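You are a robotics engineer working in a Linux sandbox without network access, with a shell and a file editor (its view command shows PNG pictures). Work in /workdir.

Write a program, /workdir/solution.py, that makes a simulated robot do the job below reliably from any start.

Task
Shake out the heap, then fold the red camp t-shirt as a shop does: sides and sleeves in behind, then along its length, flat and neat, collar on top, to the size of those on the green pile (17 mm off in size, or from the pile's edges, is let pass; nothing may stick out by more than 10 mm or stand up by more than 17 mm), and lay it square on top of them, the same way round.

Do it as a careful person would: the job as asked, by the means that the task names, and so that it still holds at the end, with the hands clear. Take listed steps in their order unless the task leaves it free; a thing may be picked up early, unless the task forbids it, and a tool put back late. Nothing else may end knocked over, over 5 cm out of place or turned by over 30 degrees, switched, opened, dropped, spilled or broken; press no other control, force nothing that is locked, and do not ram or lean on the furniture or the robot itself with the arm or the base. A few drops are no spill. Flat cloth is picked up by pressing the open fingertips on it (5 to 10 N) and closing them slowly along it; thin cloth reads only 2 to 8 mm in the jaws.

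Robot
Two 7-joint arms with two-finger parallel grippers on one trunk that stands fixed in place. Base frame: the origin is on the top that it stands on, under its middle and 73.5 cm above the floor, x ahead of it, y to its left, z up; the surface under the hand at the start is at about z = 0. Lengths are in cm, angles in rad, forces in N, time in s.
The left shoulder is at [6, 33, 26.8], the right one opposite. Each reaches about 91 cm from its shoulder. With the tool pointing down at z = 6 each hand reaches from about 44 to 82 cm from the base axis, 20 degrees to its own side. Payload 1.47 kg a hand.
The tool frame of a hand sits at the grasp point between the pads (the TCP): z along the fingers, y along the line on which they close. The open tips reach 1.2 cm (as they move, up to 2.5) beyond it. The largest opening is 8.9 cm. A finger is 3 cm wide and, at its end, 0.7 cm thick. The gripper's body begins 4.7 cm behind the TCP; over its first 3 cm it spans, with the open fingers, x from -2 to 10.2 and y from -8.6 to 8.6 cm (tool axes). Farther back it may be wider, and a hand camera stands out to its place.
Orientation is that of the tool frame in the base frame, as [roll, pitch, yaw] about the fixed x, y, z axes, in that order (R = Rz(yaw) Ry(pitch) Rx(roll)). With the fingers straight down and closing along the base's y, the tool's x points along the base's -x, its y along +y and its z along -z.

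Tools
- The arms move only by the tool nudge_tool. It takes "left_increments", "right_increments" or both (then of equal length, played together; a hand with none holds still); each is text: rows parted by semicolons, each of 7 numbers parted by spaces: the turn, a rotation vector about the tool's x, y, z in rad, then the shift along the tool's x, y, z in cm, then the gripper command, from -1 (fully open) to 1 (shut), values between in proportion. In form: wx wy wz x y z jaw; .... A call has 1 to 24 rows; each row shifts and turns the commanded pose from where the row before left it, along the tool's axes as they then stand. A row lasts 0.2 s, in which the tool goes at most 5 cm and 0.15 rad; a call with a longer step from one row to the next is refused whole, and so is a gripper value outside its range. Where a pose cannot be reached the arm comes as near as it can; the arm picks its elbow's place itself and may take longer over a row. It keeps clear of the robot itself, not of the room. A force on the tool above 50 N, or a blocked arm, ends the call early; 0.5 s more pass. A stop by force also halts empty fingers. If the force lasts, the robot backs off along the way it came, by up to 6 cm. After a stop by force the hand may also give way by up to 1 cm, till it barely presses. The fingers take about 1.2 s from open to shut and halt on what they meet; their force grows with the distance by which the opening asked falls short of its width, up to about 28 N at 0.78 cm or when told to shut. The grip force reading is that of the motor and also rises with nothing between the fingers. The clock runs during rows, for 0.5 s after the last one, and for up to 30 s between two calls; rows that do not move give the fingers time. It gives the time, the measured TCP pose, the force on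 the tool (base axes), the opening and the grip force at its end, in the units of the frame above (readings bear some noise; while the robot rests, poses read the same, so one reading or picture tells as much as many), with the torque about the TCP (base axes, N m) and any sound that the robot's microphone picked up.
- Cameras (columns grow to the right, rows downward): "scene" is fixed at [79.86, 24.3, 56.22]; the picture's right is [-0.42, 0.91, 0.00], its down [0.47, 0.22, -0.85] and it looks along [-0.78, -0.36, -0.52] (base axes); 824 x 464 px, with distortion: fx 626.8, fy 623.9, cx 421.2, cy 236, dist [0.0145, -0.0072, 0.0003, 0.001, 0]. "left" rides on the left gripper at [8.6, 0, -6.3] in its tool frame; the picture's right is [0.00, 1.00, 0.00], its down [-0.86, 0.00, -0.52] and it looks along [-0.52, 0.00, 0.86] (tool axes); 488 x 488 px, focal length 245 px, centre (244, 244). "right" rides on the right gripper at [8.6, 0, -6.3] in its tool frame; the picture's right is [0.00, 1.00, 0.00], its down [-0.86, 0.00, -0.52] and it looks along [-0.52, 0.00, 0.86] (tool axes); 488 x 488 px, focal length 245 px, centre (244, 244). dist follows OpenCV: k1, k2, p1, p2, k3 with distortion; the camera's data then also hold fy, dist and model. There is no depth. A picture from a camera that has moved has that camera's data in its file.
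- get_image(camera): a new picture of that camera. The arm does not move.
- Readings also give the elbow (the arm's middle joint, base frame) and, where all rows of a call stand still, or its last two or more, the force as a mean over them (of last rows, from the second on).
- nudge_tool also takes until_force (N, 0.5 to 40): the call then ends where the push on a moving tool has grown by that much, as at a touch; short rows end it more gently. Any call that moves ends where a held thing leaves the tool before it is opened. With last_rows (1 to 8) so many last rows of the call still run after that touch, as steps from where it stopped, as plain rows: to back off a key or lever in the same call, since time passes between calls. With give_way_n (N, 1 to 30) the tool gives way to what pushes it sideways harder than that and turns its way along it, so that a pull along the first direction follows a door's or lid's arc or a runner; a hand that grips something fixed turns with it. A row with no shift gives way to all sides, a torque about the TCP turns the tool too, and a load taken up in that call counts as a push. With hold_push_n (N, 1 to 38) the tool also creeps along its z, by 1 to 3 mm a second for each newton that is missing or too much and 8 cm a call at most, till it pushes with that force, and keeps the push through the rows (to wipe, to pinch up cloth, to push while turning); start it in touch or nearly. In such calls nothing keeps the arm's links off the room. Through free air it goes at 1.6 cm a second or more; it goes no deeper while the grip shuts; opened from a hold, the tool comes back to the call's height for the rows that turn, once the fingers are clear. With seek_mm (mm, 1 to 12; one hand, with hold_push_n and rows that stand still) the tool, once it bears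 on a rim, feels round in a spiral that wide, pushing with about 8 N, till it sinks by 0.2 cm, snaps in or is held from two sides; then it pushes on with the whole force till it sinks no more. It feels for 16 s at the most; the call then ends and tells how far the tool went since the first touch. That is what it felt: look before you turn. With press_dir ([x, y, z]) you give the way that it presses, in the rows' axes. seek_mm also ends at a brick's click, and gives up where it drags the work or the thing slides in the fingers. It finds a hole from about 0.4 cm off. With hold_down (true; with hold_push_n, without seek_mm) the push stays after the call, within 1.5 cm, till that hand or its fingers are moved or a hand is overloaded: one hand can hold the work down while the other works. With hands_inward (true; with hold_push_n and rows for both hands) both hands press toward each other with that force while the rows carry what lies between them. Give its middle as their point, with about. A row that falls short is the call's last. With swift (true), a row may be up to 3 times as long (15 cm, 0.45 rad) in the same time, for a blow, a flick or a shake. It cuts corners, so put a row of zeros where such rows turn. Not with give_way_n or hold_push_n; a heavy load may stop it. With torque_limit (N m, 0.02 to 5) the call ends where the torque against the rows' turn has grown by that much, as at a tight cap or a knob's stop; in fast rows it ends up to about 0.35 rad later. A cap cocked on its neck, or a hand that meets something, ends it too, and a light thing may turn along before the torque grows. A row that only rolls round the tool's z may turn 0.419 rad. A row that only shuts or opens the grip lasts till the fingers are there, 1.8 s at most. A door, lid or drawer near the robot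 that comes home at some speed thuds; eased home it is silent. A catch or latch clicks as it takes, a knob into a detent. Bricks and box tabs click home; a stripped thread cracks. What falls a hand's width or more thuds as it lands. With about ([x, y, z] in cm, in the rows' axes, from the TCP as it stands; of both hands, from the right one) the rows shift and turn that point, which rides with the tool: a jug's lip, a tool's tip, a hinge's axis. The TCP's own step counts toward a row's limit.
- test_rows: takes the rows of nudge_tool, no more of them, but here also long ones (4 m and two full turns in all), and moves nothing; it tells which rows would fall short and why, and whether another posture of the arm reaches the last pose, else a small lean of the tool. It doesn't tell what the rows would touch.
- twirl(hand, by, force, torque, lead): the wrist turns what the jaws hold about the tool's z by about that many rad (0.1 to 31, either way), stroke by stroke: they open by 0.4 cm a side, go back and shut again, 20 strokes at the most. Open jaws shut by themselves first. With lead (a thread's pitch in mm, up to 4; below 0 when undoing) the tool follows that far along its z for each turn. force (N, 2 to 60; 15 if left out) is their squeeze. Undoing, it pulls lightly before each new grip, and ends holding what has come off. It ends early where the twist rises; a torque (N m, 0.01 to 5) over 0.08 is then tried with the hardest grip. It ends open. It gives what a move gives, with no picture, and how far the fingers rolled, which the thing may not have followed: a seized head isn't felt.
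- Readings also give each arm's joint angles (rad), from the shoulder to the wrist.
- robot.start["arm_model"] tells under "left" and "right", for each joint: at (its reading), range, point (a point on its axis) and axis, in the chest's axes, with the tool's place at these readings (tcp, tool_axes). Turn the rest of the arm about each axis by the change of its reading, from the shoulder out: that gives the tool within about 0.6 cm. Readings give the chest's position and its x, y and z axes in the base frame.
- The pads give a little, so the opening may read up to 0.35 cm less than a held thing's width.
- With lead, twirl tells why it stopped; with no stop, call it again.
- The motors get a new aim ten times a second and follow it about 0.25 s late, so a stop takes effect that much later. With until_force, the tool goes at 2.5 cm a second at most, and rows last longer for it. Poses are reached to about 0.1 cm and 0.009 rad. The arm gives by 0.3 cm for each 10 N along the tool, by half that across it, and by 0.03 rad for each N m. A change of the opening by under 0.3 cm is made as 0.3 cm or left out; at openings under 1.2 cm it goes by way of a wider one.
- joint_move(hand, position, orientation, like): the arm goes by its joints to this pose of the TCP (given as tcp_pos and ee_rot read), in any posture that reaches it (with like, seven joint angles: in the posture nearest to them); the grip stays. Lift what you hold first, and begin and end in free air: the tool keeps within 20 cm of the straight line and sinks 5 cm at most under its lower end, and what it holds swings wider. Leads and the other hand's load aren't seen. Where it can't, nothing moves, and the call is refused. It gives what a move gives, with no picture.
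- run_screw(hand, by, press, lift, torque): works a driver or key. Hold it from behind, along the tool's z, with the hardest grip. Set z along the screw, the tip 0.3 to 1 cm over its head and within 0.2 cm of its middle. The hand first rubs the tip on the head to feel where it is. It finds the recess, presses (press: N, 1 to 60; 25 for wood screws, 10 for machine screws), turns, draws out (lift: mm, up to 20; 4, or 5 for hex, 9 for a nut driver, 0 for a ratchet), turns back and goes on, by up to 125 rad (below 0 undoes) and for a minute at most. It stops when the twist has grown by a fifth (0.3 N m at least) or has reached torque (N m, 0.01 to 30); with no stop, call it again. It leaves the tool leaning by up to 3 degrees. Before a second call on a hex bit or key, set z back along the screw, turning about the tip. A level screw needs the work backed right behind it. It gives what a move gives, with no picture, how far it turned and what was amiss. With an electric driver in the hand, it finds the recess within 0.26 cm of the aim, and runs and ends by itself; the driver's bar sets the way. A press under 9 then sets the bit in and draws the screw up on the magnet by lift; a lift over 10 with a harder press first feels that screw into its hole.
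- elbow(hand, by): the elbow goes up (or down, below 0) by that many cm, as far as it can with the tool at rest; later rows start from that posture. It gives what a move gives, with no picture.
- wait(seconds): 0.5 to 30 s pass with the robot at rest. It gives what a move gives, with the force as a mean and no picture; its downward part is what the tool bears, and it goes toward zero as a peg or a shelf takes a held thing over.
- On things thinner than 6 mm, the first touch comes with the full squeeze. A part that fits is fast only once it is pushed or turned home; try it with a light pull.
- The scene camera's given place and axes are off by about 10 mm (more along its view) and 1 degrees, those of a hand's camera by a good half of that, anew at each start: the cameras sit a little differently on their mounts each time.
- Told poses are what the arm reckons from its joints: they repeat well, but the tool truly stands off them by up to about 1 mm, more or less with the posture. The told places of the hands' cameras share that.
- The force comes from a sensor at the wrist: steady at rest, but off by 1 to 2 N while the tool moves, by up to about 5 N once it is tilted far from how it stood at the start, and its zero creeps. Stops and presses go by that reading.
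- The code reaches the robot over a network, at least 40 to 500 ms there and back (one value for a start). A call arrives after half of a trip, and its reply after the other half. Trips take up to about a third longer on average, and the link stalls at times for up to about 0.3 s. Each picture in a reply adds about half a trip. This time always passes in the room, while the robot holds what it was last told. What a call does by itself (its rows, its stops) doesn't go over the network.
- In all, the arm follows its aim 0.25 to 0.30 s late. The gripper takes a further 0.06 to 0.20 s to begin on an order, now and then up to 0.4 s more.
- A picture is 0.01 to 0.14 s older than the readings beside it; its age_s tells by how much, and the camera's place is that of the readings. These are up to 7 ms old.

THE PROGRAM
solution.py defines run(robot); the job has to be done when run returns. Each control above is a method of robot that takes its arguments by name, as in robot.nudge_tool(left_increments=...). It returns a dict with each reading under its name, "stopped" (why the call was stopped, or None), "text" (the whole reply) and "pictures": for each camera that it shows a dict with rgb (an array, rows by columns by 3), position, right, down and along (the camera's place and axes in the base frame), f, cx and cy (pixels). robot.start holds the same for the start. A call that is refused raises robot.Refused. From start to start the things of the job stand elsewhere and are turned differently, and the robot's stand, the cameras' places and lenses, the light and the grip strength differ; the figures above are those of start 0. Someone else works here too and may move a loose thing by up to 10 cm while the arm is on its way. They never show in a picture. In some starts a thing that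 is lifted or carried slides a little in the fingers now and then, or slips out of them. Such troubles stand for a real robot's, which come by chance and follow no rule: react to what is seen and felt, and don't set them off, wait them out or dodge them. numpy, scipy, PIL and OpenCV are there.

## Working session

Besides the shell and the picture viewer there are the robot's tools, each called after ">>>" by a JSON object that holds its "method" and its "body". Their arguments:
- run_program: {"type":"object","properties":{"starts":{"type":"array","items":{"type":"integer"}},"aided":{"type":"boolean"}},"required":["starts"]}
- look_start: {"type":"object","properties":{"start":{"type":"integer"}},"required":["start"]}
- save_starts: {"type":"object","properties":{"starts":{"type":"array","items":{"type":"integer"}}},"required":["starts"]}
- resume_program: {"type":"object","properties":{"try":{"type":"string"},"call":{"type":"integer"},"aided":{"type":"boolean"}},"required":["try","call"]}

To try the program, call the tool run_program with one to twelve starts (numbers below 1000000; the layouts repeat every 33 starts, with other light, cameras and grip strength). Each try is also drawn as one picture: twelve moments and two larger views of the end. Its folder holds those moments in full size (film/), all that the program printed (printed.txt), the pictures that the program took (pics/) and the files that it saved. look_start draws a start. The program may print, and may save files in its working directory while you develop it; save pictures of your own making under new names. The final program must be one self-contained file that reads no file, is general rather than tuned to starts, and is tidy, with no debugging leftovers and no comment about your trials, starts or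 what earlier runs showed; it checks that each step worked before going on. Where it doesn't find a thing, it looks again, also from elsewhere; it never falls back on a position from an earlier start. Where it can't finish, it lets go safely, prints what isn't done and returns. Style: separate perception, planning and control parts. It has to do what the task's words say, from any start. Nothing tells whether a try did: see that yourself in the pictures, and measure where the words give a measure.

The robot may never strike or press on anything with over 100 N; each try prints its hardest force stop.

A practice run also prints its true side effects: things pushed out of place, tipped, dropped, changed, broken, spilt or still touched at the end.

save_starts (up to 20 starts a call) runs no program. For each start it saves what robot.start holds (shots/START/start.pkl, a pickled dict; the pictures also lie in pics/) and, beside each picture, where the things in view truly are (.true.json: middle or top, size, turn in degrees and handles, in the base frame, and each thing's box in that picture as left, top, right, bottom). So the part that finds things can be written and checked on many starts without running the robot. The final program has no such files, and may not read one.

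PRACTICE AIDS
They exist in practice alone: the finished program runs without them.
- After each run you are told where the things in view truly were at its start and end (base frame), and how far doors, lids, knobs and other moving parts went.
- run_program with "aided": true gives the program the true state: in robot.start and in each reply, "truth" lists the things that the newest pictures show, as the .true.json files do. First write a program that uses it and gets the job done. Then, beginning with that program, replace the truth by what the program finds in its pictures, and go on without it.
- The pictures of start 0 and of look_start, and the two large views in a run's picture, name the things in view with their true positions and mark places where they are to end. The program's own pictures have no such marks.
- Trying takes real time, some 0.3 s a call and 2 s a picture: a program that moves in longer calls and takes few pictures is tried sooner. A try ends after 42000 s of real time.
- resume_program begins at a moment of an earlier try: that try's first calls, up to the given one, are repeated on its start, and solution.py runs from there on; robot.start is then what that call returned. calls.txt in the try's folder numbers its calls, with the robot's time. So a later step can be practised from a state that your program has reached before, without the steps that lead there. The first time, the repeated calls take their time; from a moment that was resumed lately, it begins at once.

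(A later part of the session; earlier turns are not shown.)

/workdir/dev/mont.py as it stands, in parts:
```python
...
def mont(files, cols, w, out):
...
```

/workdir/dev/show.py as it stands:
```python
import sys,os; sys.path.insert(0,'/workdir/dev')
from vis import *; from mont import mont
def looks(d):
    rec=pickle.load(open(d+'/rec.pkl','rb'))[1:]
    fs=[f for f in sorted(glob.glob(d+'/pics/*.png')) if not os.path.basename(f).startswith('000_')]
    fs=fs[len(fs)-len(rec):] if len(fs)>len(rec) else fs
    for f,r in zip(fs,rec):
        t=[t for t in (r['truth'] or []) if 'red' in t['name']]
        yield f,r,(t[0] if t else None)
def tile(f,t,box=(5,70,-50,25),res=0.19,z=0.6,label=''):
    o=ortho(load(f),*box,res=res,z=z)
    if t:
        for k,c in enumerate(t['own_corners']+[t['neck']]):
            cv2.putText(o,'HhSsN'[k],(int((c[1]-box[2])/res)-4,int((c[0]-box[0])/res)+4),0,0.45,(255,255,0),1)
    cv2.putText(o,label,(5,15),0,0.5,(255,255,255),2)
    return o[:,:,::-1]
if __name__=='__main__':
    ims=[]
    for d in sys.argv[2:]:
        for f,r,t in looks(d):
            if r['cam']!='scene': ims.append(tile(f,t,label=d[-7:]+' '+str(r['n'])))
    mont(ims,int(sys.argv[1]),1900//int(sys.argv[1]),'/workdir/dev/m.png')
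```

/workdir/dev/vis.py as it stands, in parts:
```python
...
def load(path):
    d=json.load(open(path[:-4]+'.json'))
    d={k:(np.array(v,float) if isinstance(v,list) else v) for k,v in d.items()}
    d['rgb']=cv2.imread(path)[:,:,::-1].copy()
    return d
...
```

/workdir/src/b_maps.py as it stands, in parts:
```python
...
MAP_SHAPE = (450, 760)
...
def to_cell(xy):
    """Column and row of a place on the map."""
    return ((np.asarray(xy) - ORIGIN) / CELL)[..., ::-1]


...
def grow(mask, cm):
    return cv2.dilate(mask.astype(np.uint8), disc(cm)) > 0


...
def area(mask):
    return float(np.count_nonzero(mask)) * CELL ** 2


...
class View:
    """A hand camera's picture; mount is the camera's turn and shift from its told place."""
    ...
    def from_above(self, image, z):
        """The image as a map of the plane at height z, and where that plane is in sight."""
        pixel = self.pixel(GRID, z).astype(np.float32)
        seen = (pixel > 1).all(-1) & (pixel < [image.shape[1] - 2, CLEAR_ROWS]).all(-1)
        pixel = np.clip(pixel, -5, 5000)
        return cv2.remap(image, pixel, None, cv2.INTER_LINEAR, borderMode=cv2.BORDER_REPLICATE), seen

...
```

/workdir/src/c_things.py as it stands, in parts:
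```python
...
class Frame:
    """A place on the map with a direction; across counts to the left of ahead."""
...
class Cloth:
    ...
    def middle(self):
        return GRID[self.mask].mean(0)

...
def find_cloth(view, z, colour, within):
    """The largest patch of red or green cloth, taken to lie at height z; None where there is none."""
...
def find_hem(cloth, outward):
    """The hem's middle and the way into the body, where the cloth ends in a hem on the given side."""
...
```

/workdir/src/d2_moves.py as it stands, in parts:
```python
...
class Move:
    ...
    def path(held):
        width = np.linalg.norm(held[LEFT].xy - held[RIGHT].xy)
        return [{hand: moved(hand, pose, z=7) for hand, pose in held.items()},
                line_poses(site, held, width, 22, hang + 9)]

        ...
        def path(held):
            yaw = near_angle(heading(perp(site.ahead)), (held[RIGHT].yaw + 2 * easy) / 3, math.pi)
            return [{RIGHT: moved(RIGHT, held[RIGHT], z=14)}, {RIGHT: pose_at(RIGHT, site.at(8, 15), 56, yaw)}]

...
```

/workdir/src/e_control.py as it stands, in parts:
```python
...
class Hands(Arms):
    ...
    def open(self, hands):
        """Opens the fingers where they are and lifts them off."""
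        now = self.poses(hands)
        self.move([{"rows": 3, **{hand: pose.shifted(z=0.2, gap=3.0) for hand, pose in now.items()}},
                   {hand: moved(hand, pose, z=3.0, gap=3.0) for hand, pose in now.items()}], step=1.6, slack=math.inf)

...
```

View /workdir/dev/m.png

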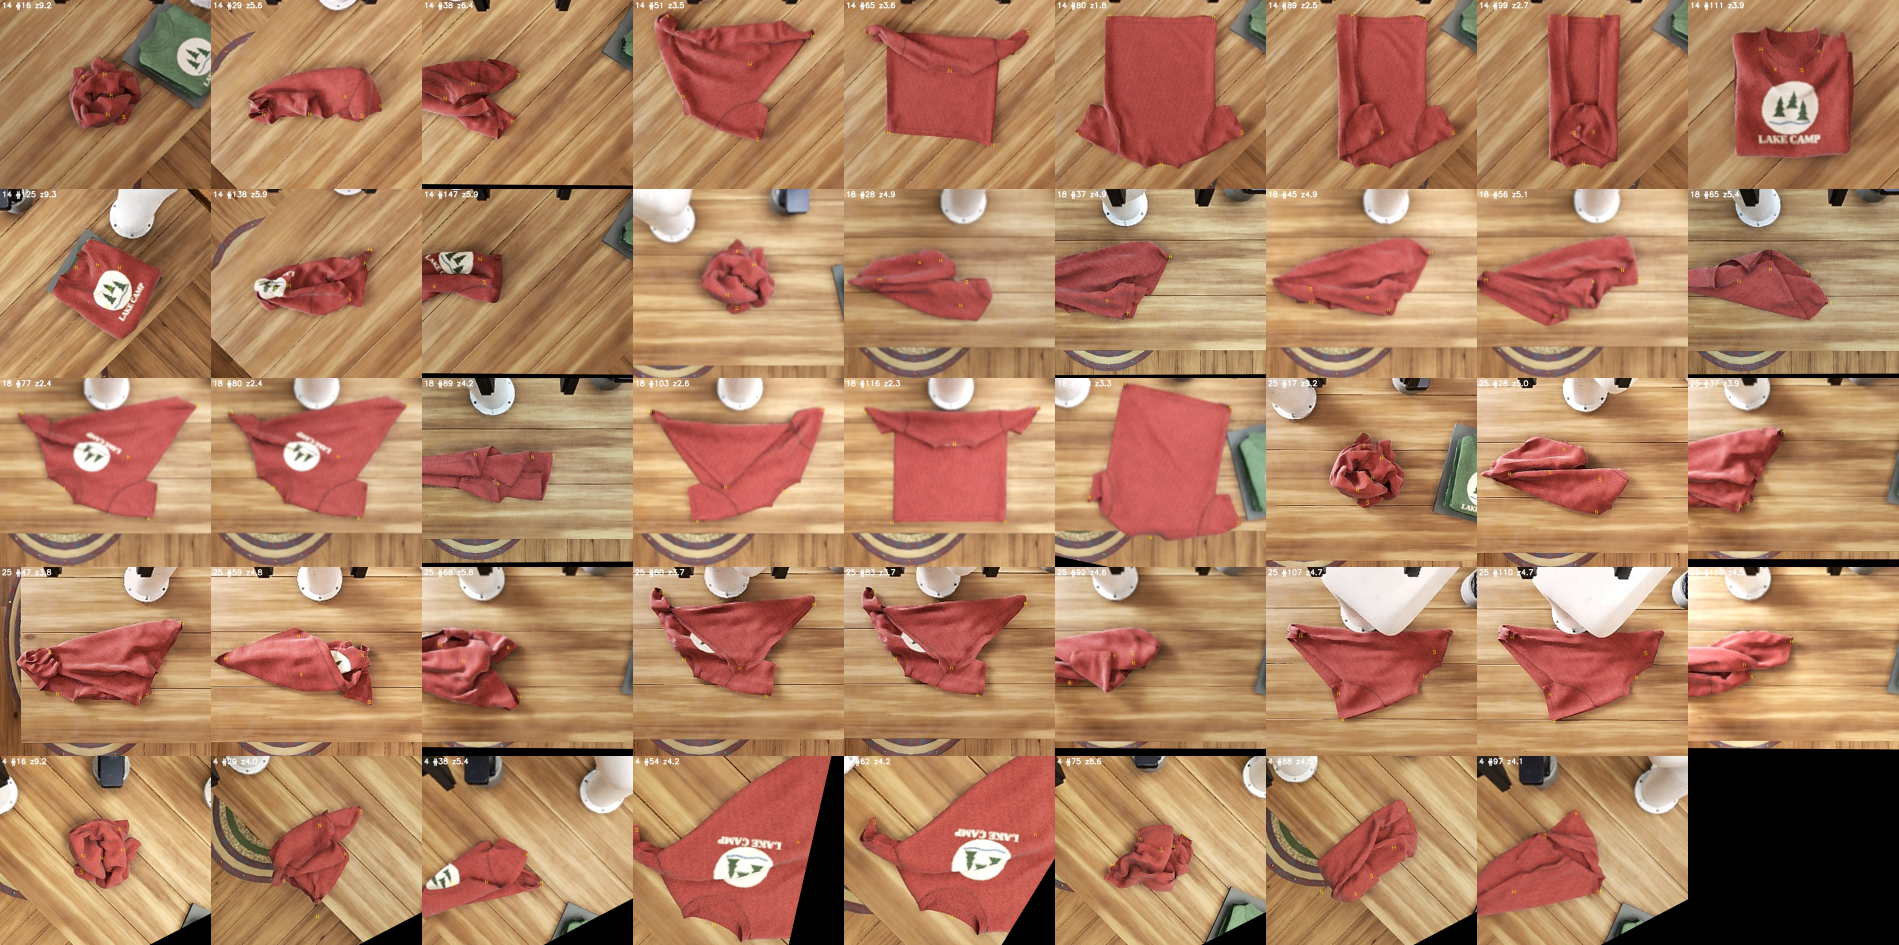

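```bash
cd /workdir && show(){ awk -v a=$2 -v b=$3 '{n=substr($1,2)+0} n>=a&&n<=b' runs/028_start$1/log.txt | sed 's/real=[0-9]* //; s/F\[[^]]*\] //g; s/right hand out of reach, approached as far as the arm can/R-oor/; s/left hand out of reach, approached as far as the arm can/L-oor/' | grep -v '] look' | cut -c1-${4:-250}; }; show 4 40 68; echo; show 25 96 108; echo; show 14 112 122
```

```text
[40] take_far_tip/take t=101.5 | l [32.3,13.8,15.5] g3.95 e53 | r [41.3,-23.6,4.6] g0.45 e56 
[41] take_far_tip/take t=103.4 | l [32.3,13.7,3.7] g3.95 e56 | r [41.2,-23.6,4.6] g0.45 e56 
[42] take_far_tip/take t=108.8 | l [32.5,13.7,2.7] g0.4 e56 | r [41.2,-23.6,4.6] g0.45 e56 
[43] take_far_tip/carry t=111.5 | l [24.3,23.1,43.5] g0.35 e49 | r [42.4,-10.6,43.5] g0.45 e56 
[44] stretch/carry t=114.0 | l [23.3,25.2,43.5] g0.35 e48 | r [43.6,-12.6,43.4] g0.45 e56 STOP stopped in row 9 (left hand): the force on the tool changed by as much as was asked; the commanded pose now lies on the row's line, as far along as th
[45] shake/carry t=116.3 | l [23.2,25.2,43.5] g0.35 e48 | r [43.6,-12.7,43.5] g0.45 e56 
[46] drape/carry t=123.0 | l [4.2,14.3,3.3] g0.35 e53 | r [23.6,-22.4,3.5] g0.45 e54 
[47] drape/release t=127.1 | l [2.1,13.1,3.3] g2.0 e54 | r [21.8,-23.4,3.4] g1.95 e44  R-oor: row 5 (row 5: the arm would meet the robot's body; short by 0.5 cm and 0.0 rad)
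[55] put_down/travel t=135.5 | l [7.7,20.4,20.5] g3.95 e34 | r [23.0,-18.2,32.2] g3.95 e45  L-oor: row 1 (row 1: the arm would meet the robot's body; short by 4.3 cm and 0.0 rad)
[56] put_down/travel t=136.5 | l [7.7,20.4,20.5] g3.95 e34 | r [23.6,-21.9,32.0] g3.95 e43  L-oor: row 1 (row 1: the arm would meet the robot's body; short by 4.3 cm and 0.0 rad)
[63] test first_reachable/can_reach r (row 5: the arm would meet the other arm; short by 23.2 cm and 0.419 rad; another posture of the arm reaches t
[64] test first_reachable/can_reach
[65] trail/take t=142.1 | l [7.7,20.4,20.5] g3.95 e34 | r [19.5,-14.4,35.4] g3.95 e48  L-oor: row 1 (row 1: the arm would meet the robot's body; short by 3.8 cm and 0.0 rad)
[66] trail/take t=145.2 | l [7.7,20.4,20.5] g3.95 e34 | r [4.0,11.2,3.9] g3.95 e54 
[67] trail/take t=153.9 | l [7.7,20.4,20.5] g3.95 e34 | r [4.0,11.3,3.0] g0.65 e53 
[68] trail/carry t=156.7 | l [8.5,19.5,22.8] g3.95 e34 | r [9.7,5.5,24.1] g0.28 e57 STOP stopped in row 11 (right hand): the arm was blocked (hand on the other arm); the commanded pose is now the measured one

[96] take_far_tip/take t=262.9 | l [25.2,-22.5,2.9] g0.8 e42 | r [29.9,-60.2,4.6] g0.45 e56 
[97] take_far_tip/carry t=266.8 | l [37.1,-11.1,43.1] g0.47 e51 | r [37.0,-49.0,43.3] g0.45 e55 
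[98] stretch/carry t=268.9 | l [37.1,-9.2,43.2] g0.47 e52 | r [37.0,-50.9,43.3] g0.45 e55 STOP stopped in row 7 (right hand): the force on the tool changed by as much as was asked; the commanded pose now lies on the row's line, as far along as t
[99] stretch/carry t=270.3 | l [37.1,-8.7,43.1] g0.47 e52 | r [37.0,-51.4,43.3] g0.45 e55 STOP stopped in row 3 (right hand): the force on the tool changed by as much as was asked; the commanded pose now lies on the row's line, as far along as t
[100] shake/carry t=272.6 | l [37.1,-8.8,43.2] g0.47 e52 | r [37.0,-51.3,43.4] g0.45 e55 
[101] drape/carry t=277.4 | l [14.8,-9.4,3.5] g0.47 e50 | r [15.0,-50.5,3.4] g0.45 e51 
[102] drape/release t=280.2 | l [11.3,-9.3,6.4] g2.05 e51 | r [11.5,-50.5,6.4] g2.0 e39 
[108] put_down/travel t=290.2 | l [27.0,47.0,30.4] g3.8 e50 | r [26.9,-47.1,30.4] g4.05 e51 

[112] test first_reachable/can_reach
[113] stack/take t=259.1 | l [25.6,-0.9,15.3] g4.32 e56 | r [25.6,-21.1,15.3] g4.23 e30 
[114] stack/take t=260.7 | l [25.7,-1.1,4.2] g4.32 e55 | r [25.6,-21.0,4.2] g4.23 e33 
[115] stack/take t=263.4 | l [25.7,-3.5,3.2] g0.49 e54 | r [25.7,-18.9,3.5] g0.43 e33 
[116] stack/carry t=266.2 | l [39.1,-3.4,28.7] g0.43 e56 | r [39.1,-18.9,28.6] g0.43 e39 
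[117] test first_reachable/can_reach
[118] stack/carry t=271.8 | l [24.7,38.0,24.8] g0.43 e26 | r [37.5,29.3,24.9] g0.43 e44 
[119] stack/carry t=275.2 | l [17.1,24.5,8.8] g0.41 e43 | r [29.7,15.9,8.1] g0.43 e49 
[120] stack/release t=276.8 | l [16.3,24.9,9.3] g2.0 e40 | r [30.6,15.4,8.4] g2.03 e49 STOP stopped in row 5 (left hand): the arm was blocked (arm near the robot's body); the commanded pose is now the measured one L-oor: row 5 (row 5: the arm would m
[121] put_down/travel t=278.8 | l [21.7,20.8,16.4] g1.59 e42 | r [31.0,15.3,17.5] g1.68 e54  R-oor: row 7 (row 7: the arm would meet the other arm; short by 0.8 cm and 0.07 rad)
[122] put_down/travel t=282.9 | l [28.1,46.2,31.6] g4.0 e36 | r [25.1,-45.3,32.2] g4.0 e37 
```

```bash
cd /workdir && for d in runs/028_*; do echo $d $(stat -c '%y' $d/log.txt $d/film.png | cut -c12-19) $(grep -o 'real=[0-9]*' $d/log.txt | tail -1); done; ls runs/028_start20; python3 dev/sv.py 4 028_1:70:112 028_14:78:112
```

```text
runs/028_start0 10:18:56 00:00:00 real=3458
runs/028_start1 10:16:53 00:00:00 real=3335
runs/028_start14 10:20:46 00:00:00 real=3546
runs/028_start18 10:17:39 00:00:00 real=3362
runs/028_start20 10:06:50 00:00:00 real=2735
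runs/028_start25 10:20:54 00:00:00 real=3555
runs/028_start29 10:13:26 00:00:00 real=3110
runs/028_start3 10:16:05 00:00:00 real=3265
runs/028_start4 10:11:44 00:00:00 real=3026
runs/028_start6 10:23:54 00:00:00 real=3756
runs/028_start8 10:25:12 00:00:00 real=3834
runs/028_start9 10:22:40 00:00:00 real=3660
calls.txt
film
film.png
log.txt
pics
printed.txt
rec.pkl
solution.py
```

View /workdir/dev/m.png

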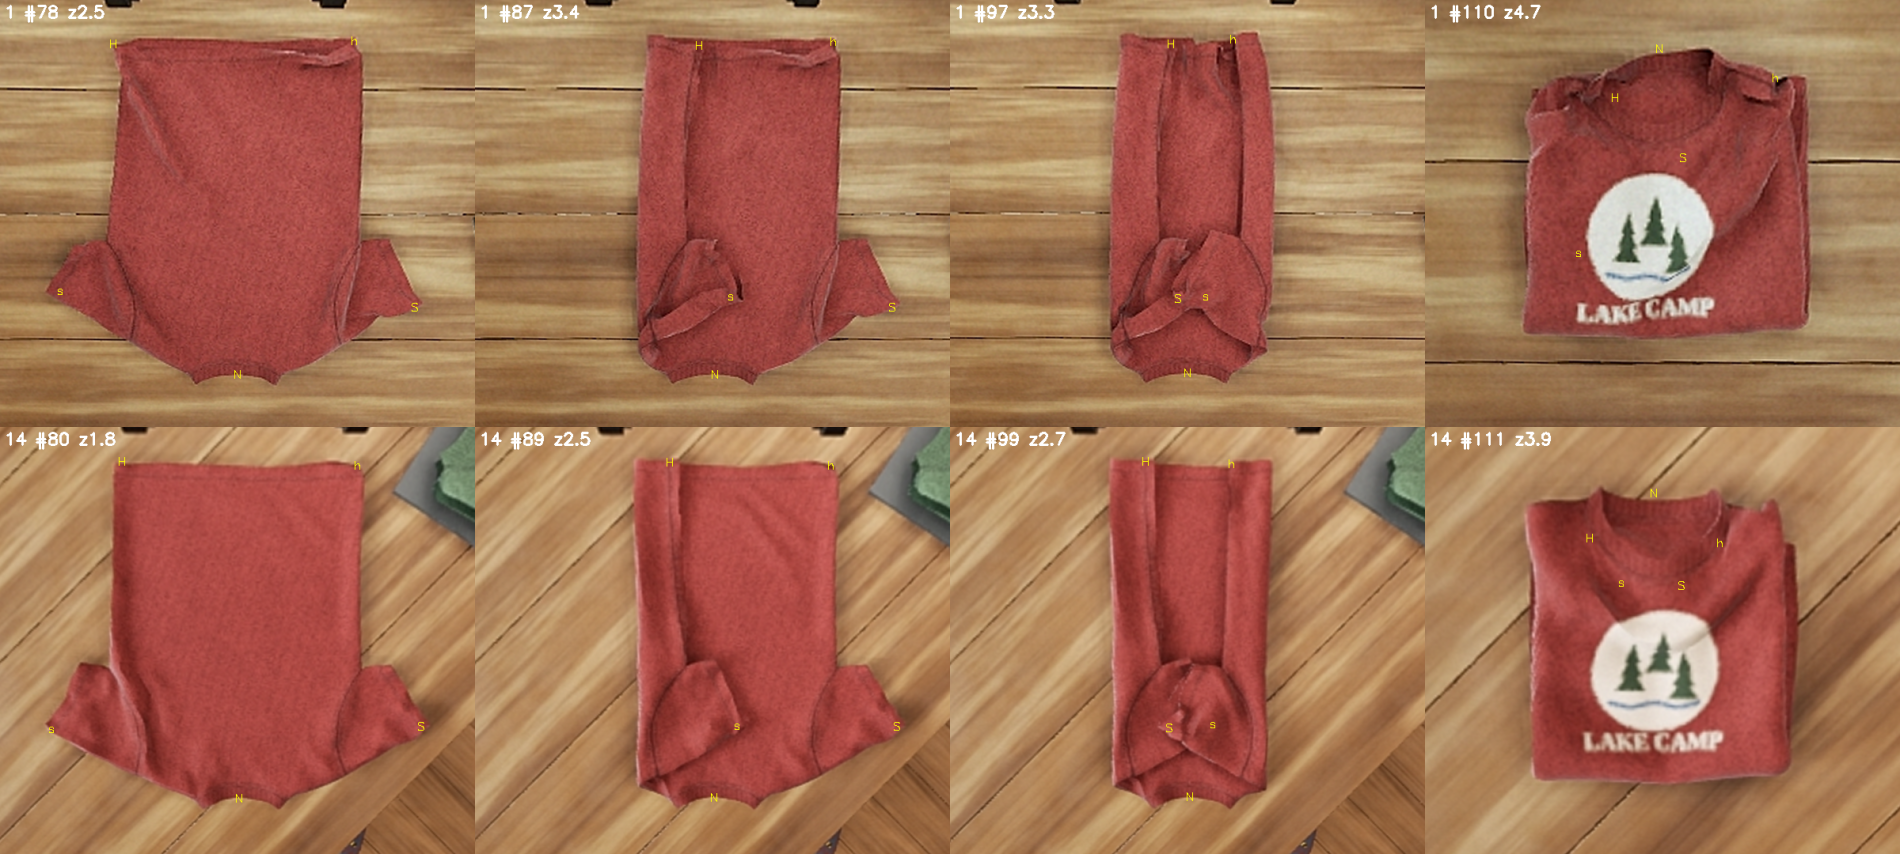

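View /workdir/runs/028_start20/film.png

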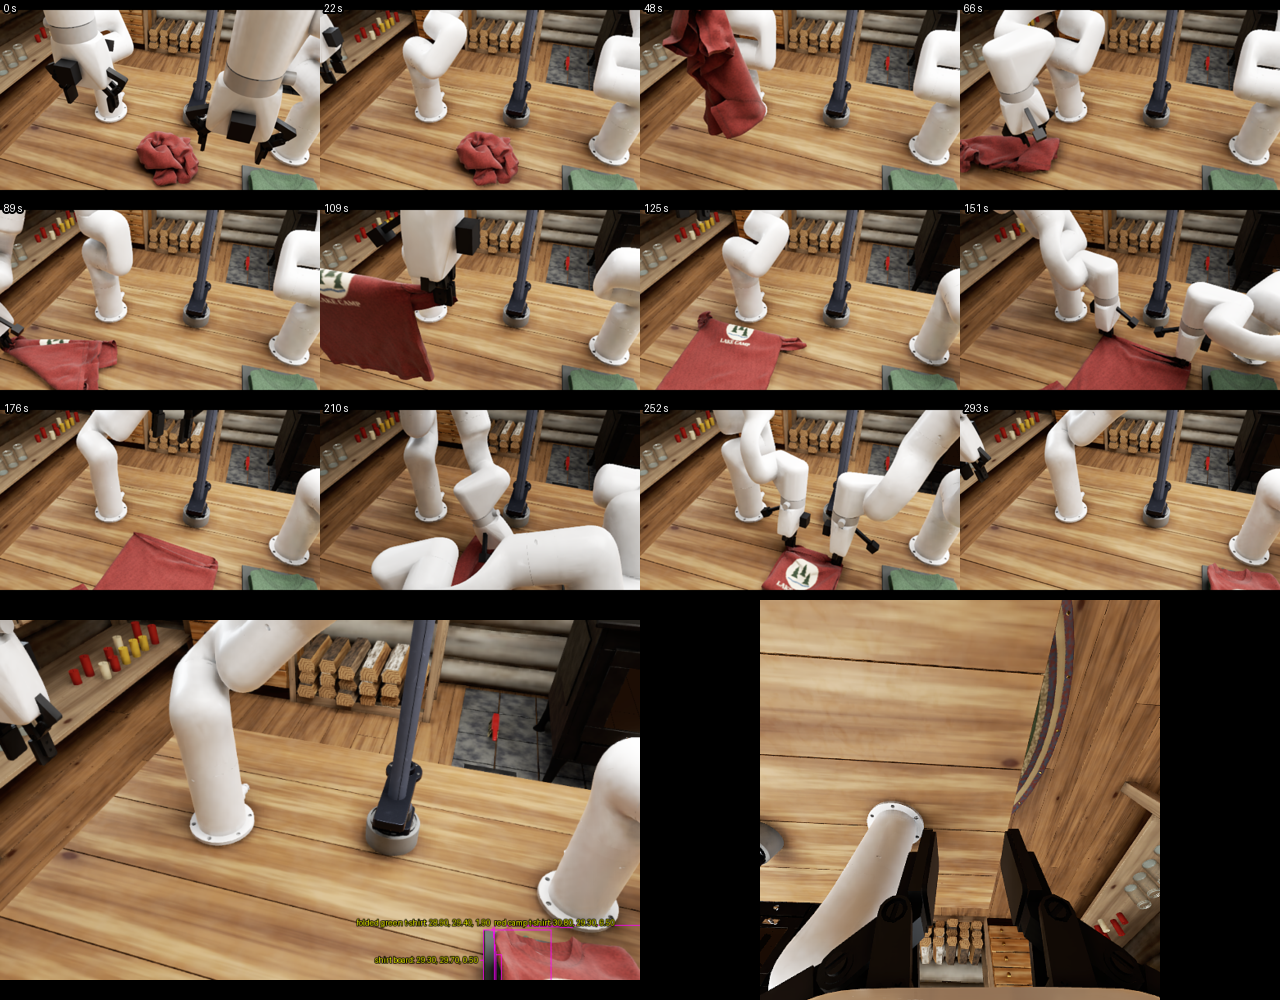

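```bash
cd /workdir && ls runs/028_start20/film; head -5 runs/028_start14/calls.txt | cut -c1-200; grep -n "" runs/028_start14/calls.txt | sed -n '64,112p' | cut -c1-60 | paste - - - ; python3 - <<'E'
import pickle
r=pickle.load(open('/workdir/runs/028_start20/rec.pkl','rb'))
for t in r[-1]['truth']: print(t)
E
```

```text
00_0s.png
01_22s.png
02_48s.png
03_66s.png
04_89s.png
05_109s.png
06_125s.png
07_151s.png
08_176s.png
09_210s.png
10_252s.png
11_293s.png
1 3.6 s nudge_tool
2 3.8 s get_image
3 3.9 s get_image
4 7.2 s nudge_tool
5 7.3 s get_image
64:64 156.1 s nudge_tool	65:65 156.2 s get_image	66:66 156.5 s test_rows
67:67 160.1 s nudge_tool	68:68 161.8 s nudge_tool	69:69 164.5 s nudge_tool
70:70 168.3 s nudge_tool	71:71 170.3 s nudge_tool	72:72 172.6 s nudge_tool
73:73 175.8 s nudge_tool	74:74 179.3 s nudge_tool	75:75 182.7 s nudge_tool
76:76 184.0 s nudge_tool	77:77 187.2 s nudge_tool	78:78 187.3 s get_image
79:79 187.6 s get_image	80:80 187.9 s get_image	81:81 188.2 s test_rows
82:82 192.3 s nudge_tool	83:83 194.0 s nudge_tool	84:84 197.2 s nudge_tool
85:85 200.8 s nudge_tool	86:86 203.0 s nudge_tool	87:87 204.4 s nudge_tool
88:88 207.9 s nudge_tool	89:89 208.0 s get_image	90:90 208.3 s test_rows
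91:91 211.1 s nudge_tool	92:92 212.8 s nudge_tool	93:93 215.5 s nudge_tool
94:94 219.1 s nudge_tool	95:95 221.3 s nudge_tool	96:96 223.6 s nudge_tool
97:97 228.7 s nudge_tool	98:98 228.9 s get_image	99:99 229.1 s get_image
100:100 229.3 s test_rows	101:101 233.2 s nudge_tool	102:102 234.8 s nudge_tool
103:103 237.4 s nudge_tool	104:104 241.1 s nudge_tool	105:105 245.4 s nudge_tool
106:106 246.8 s nudge_tool	107:107 248.4 s nudge_tool	108:108 252.2 s nudge_tool
109:109 252.3 s get_image	110:110 255.7 s nudge_tool	111:111 255.8 s get_image
112:112 256.0 s test_rows		
{'name': 'red camp t-shirt', 'centre': [30.8, 29.3, 6.5], 'corners': [[38.8, 40.6, 6.9], [18.6, 36.5, 6.0], [21.3, 19.0, 6.1], [41.2, 20.6, 6.2]], 'top_z': 9.0, 'own_corners': [[24.6, 24.7, 5.4], [25.1, 35.0, 5.4], [26.1, 32.7, 5.6], [28.8, 23.3, 6.7]], 'lies_open': 0.29, 'neck': [20.1, 25.9, 5.2]}
{'name': 'folded green t-shirt', 'centre': [29.0, 30.0, 4.0], 'size': [18.9, 22.9, 2.1], 'yaw': 95.0, 'tilt': 0, 'foot_top_z': [3.0, 5.1]}
{'name': 'folded green t-shirt', 'centre': [28.9, 29.4, 1.9], 'size': [18.9, 22.9, 2.1], 'yaw': 92.0, 'tilt': 0, 'foot_top_z': [0.7, 3.1]}
{'name': 'shirt board', 'centre': [29.3, 29.7, 0.5], 'size': [21.0, 26.0, 0.9], 'yaw': 94.0, 'tilt': 0, 'foot_top_z': [0.0, 0.9]}
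```

```bash
cd /workdir && cat > dev/db.py <<'E'
from sh import *
def every(pattern,skip=('survey',)):
    for d in sorted(glob.glob('/workdir/runs/'+pattern)):
        rec=pickle.load(open(d+'/rec.pkl','rb')); N=rec[0].get('notes',{}); last=None
        if 'table' not in N: continue
        T=np.unpackbits(N['table']).reshape(MAP_SHAPE)>0; calls={}
        for f,r,t in looks(d):
            if r['cam']=='scene' or any(s in r['tag'] for s in skip) or not t or t['own_corners']==last: continue
            v=View(r['cam'],load(f),N['mounts'][r['cam']])
            if v.eye[2]<54: continue
            c=find_cloth(v,0.6,'red',grow(T,6))
            if c is None or not c.whole: continue
            last=t['own_corners']; yield d.split('/')[-1].replace('start','')+'#'+str(r['n']),v,c,t,T,N
E
cat > /tmp/a.py <<'E'
import sys; sys.path.insert(0,'/workdir/dev')
from db import *
ims=[]
for lab,v,c,t,T,N in every('028_*'):
    A=Frame(**N['airing']); h=find_hem(c,A.ahead); C=np.array(t['own_corners'])[:,:2]
    if h: print(lab,'hem err',round(np.linalg.norm(h.centre-C[:2].mean(0)),1),end='; ')
    if area(c.printed)>1 and (area(c.printed)<25):
        im,_=v.from_above(v.rgb,0.6); im=im[:,:,::-1].copy(); im[c.printed]=(255,0,0); im[grow(c.mask,0.2)&~c.mask]=(0,255,255)
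        k=to_cell(c.middle()).astype(int); im=np.pad(im,((160,160),(160,160),(0,0)))[k[1]:k[1]+320,k[0]:k[0]+320].copy(); cv2.putText(im,lab+f' {area(c.printed):.0f}',(3,18),0,0.6,(255,255,255),2); ims.append(im)
mont(ims,6,310,'/workdir/dev/m.png')
E
python3 /tmp/a.py
```

```text
028_0#50 hem err 0.6; 028_0#84 hem err 35.4; 028_1#63 hem err 0.0; 028_1#87 hem err 37.7; 028_14#65 hem err 0.3; 028_14#136 hem err 21.0; 028_18#116 hem err 0.4; 028_20#27 hem err 9.3; 028_20#50 hem err 0.2; 028_20#84 hem err 35.5; 028_25#45 hem err 22.7; 028_29#63 hem err 0.1; 028_29#100 hem err 22.4; 028_29#114 hem err 3.7; 028_3#64 hem err 0.4; 028_4#86 hem err 15.3; 028_6#50 hem err 25.6; 028_6#63 hem err 0.8; 028_8#27 hem err 8.1; 028_8#50 hem err 22.9; 028_9#27 hem err 8.1; 028_9#86 hem err 21.6; 028_9#99 hem err 0.8; 028_9#123 hem err 22.5; 
```

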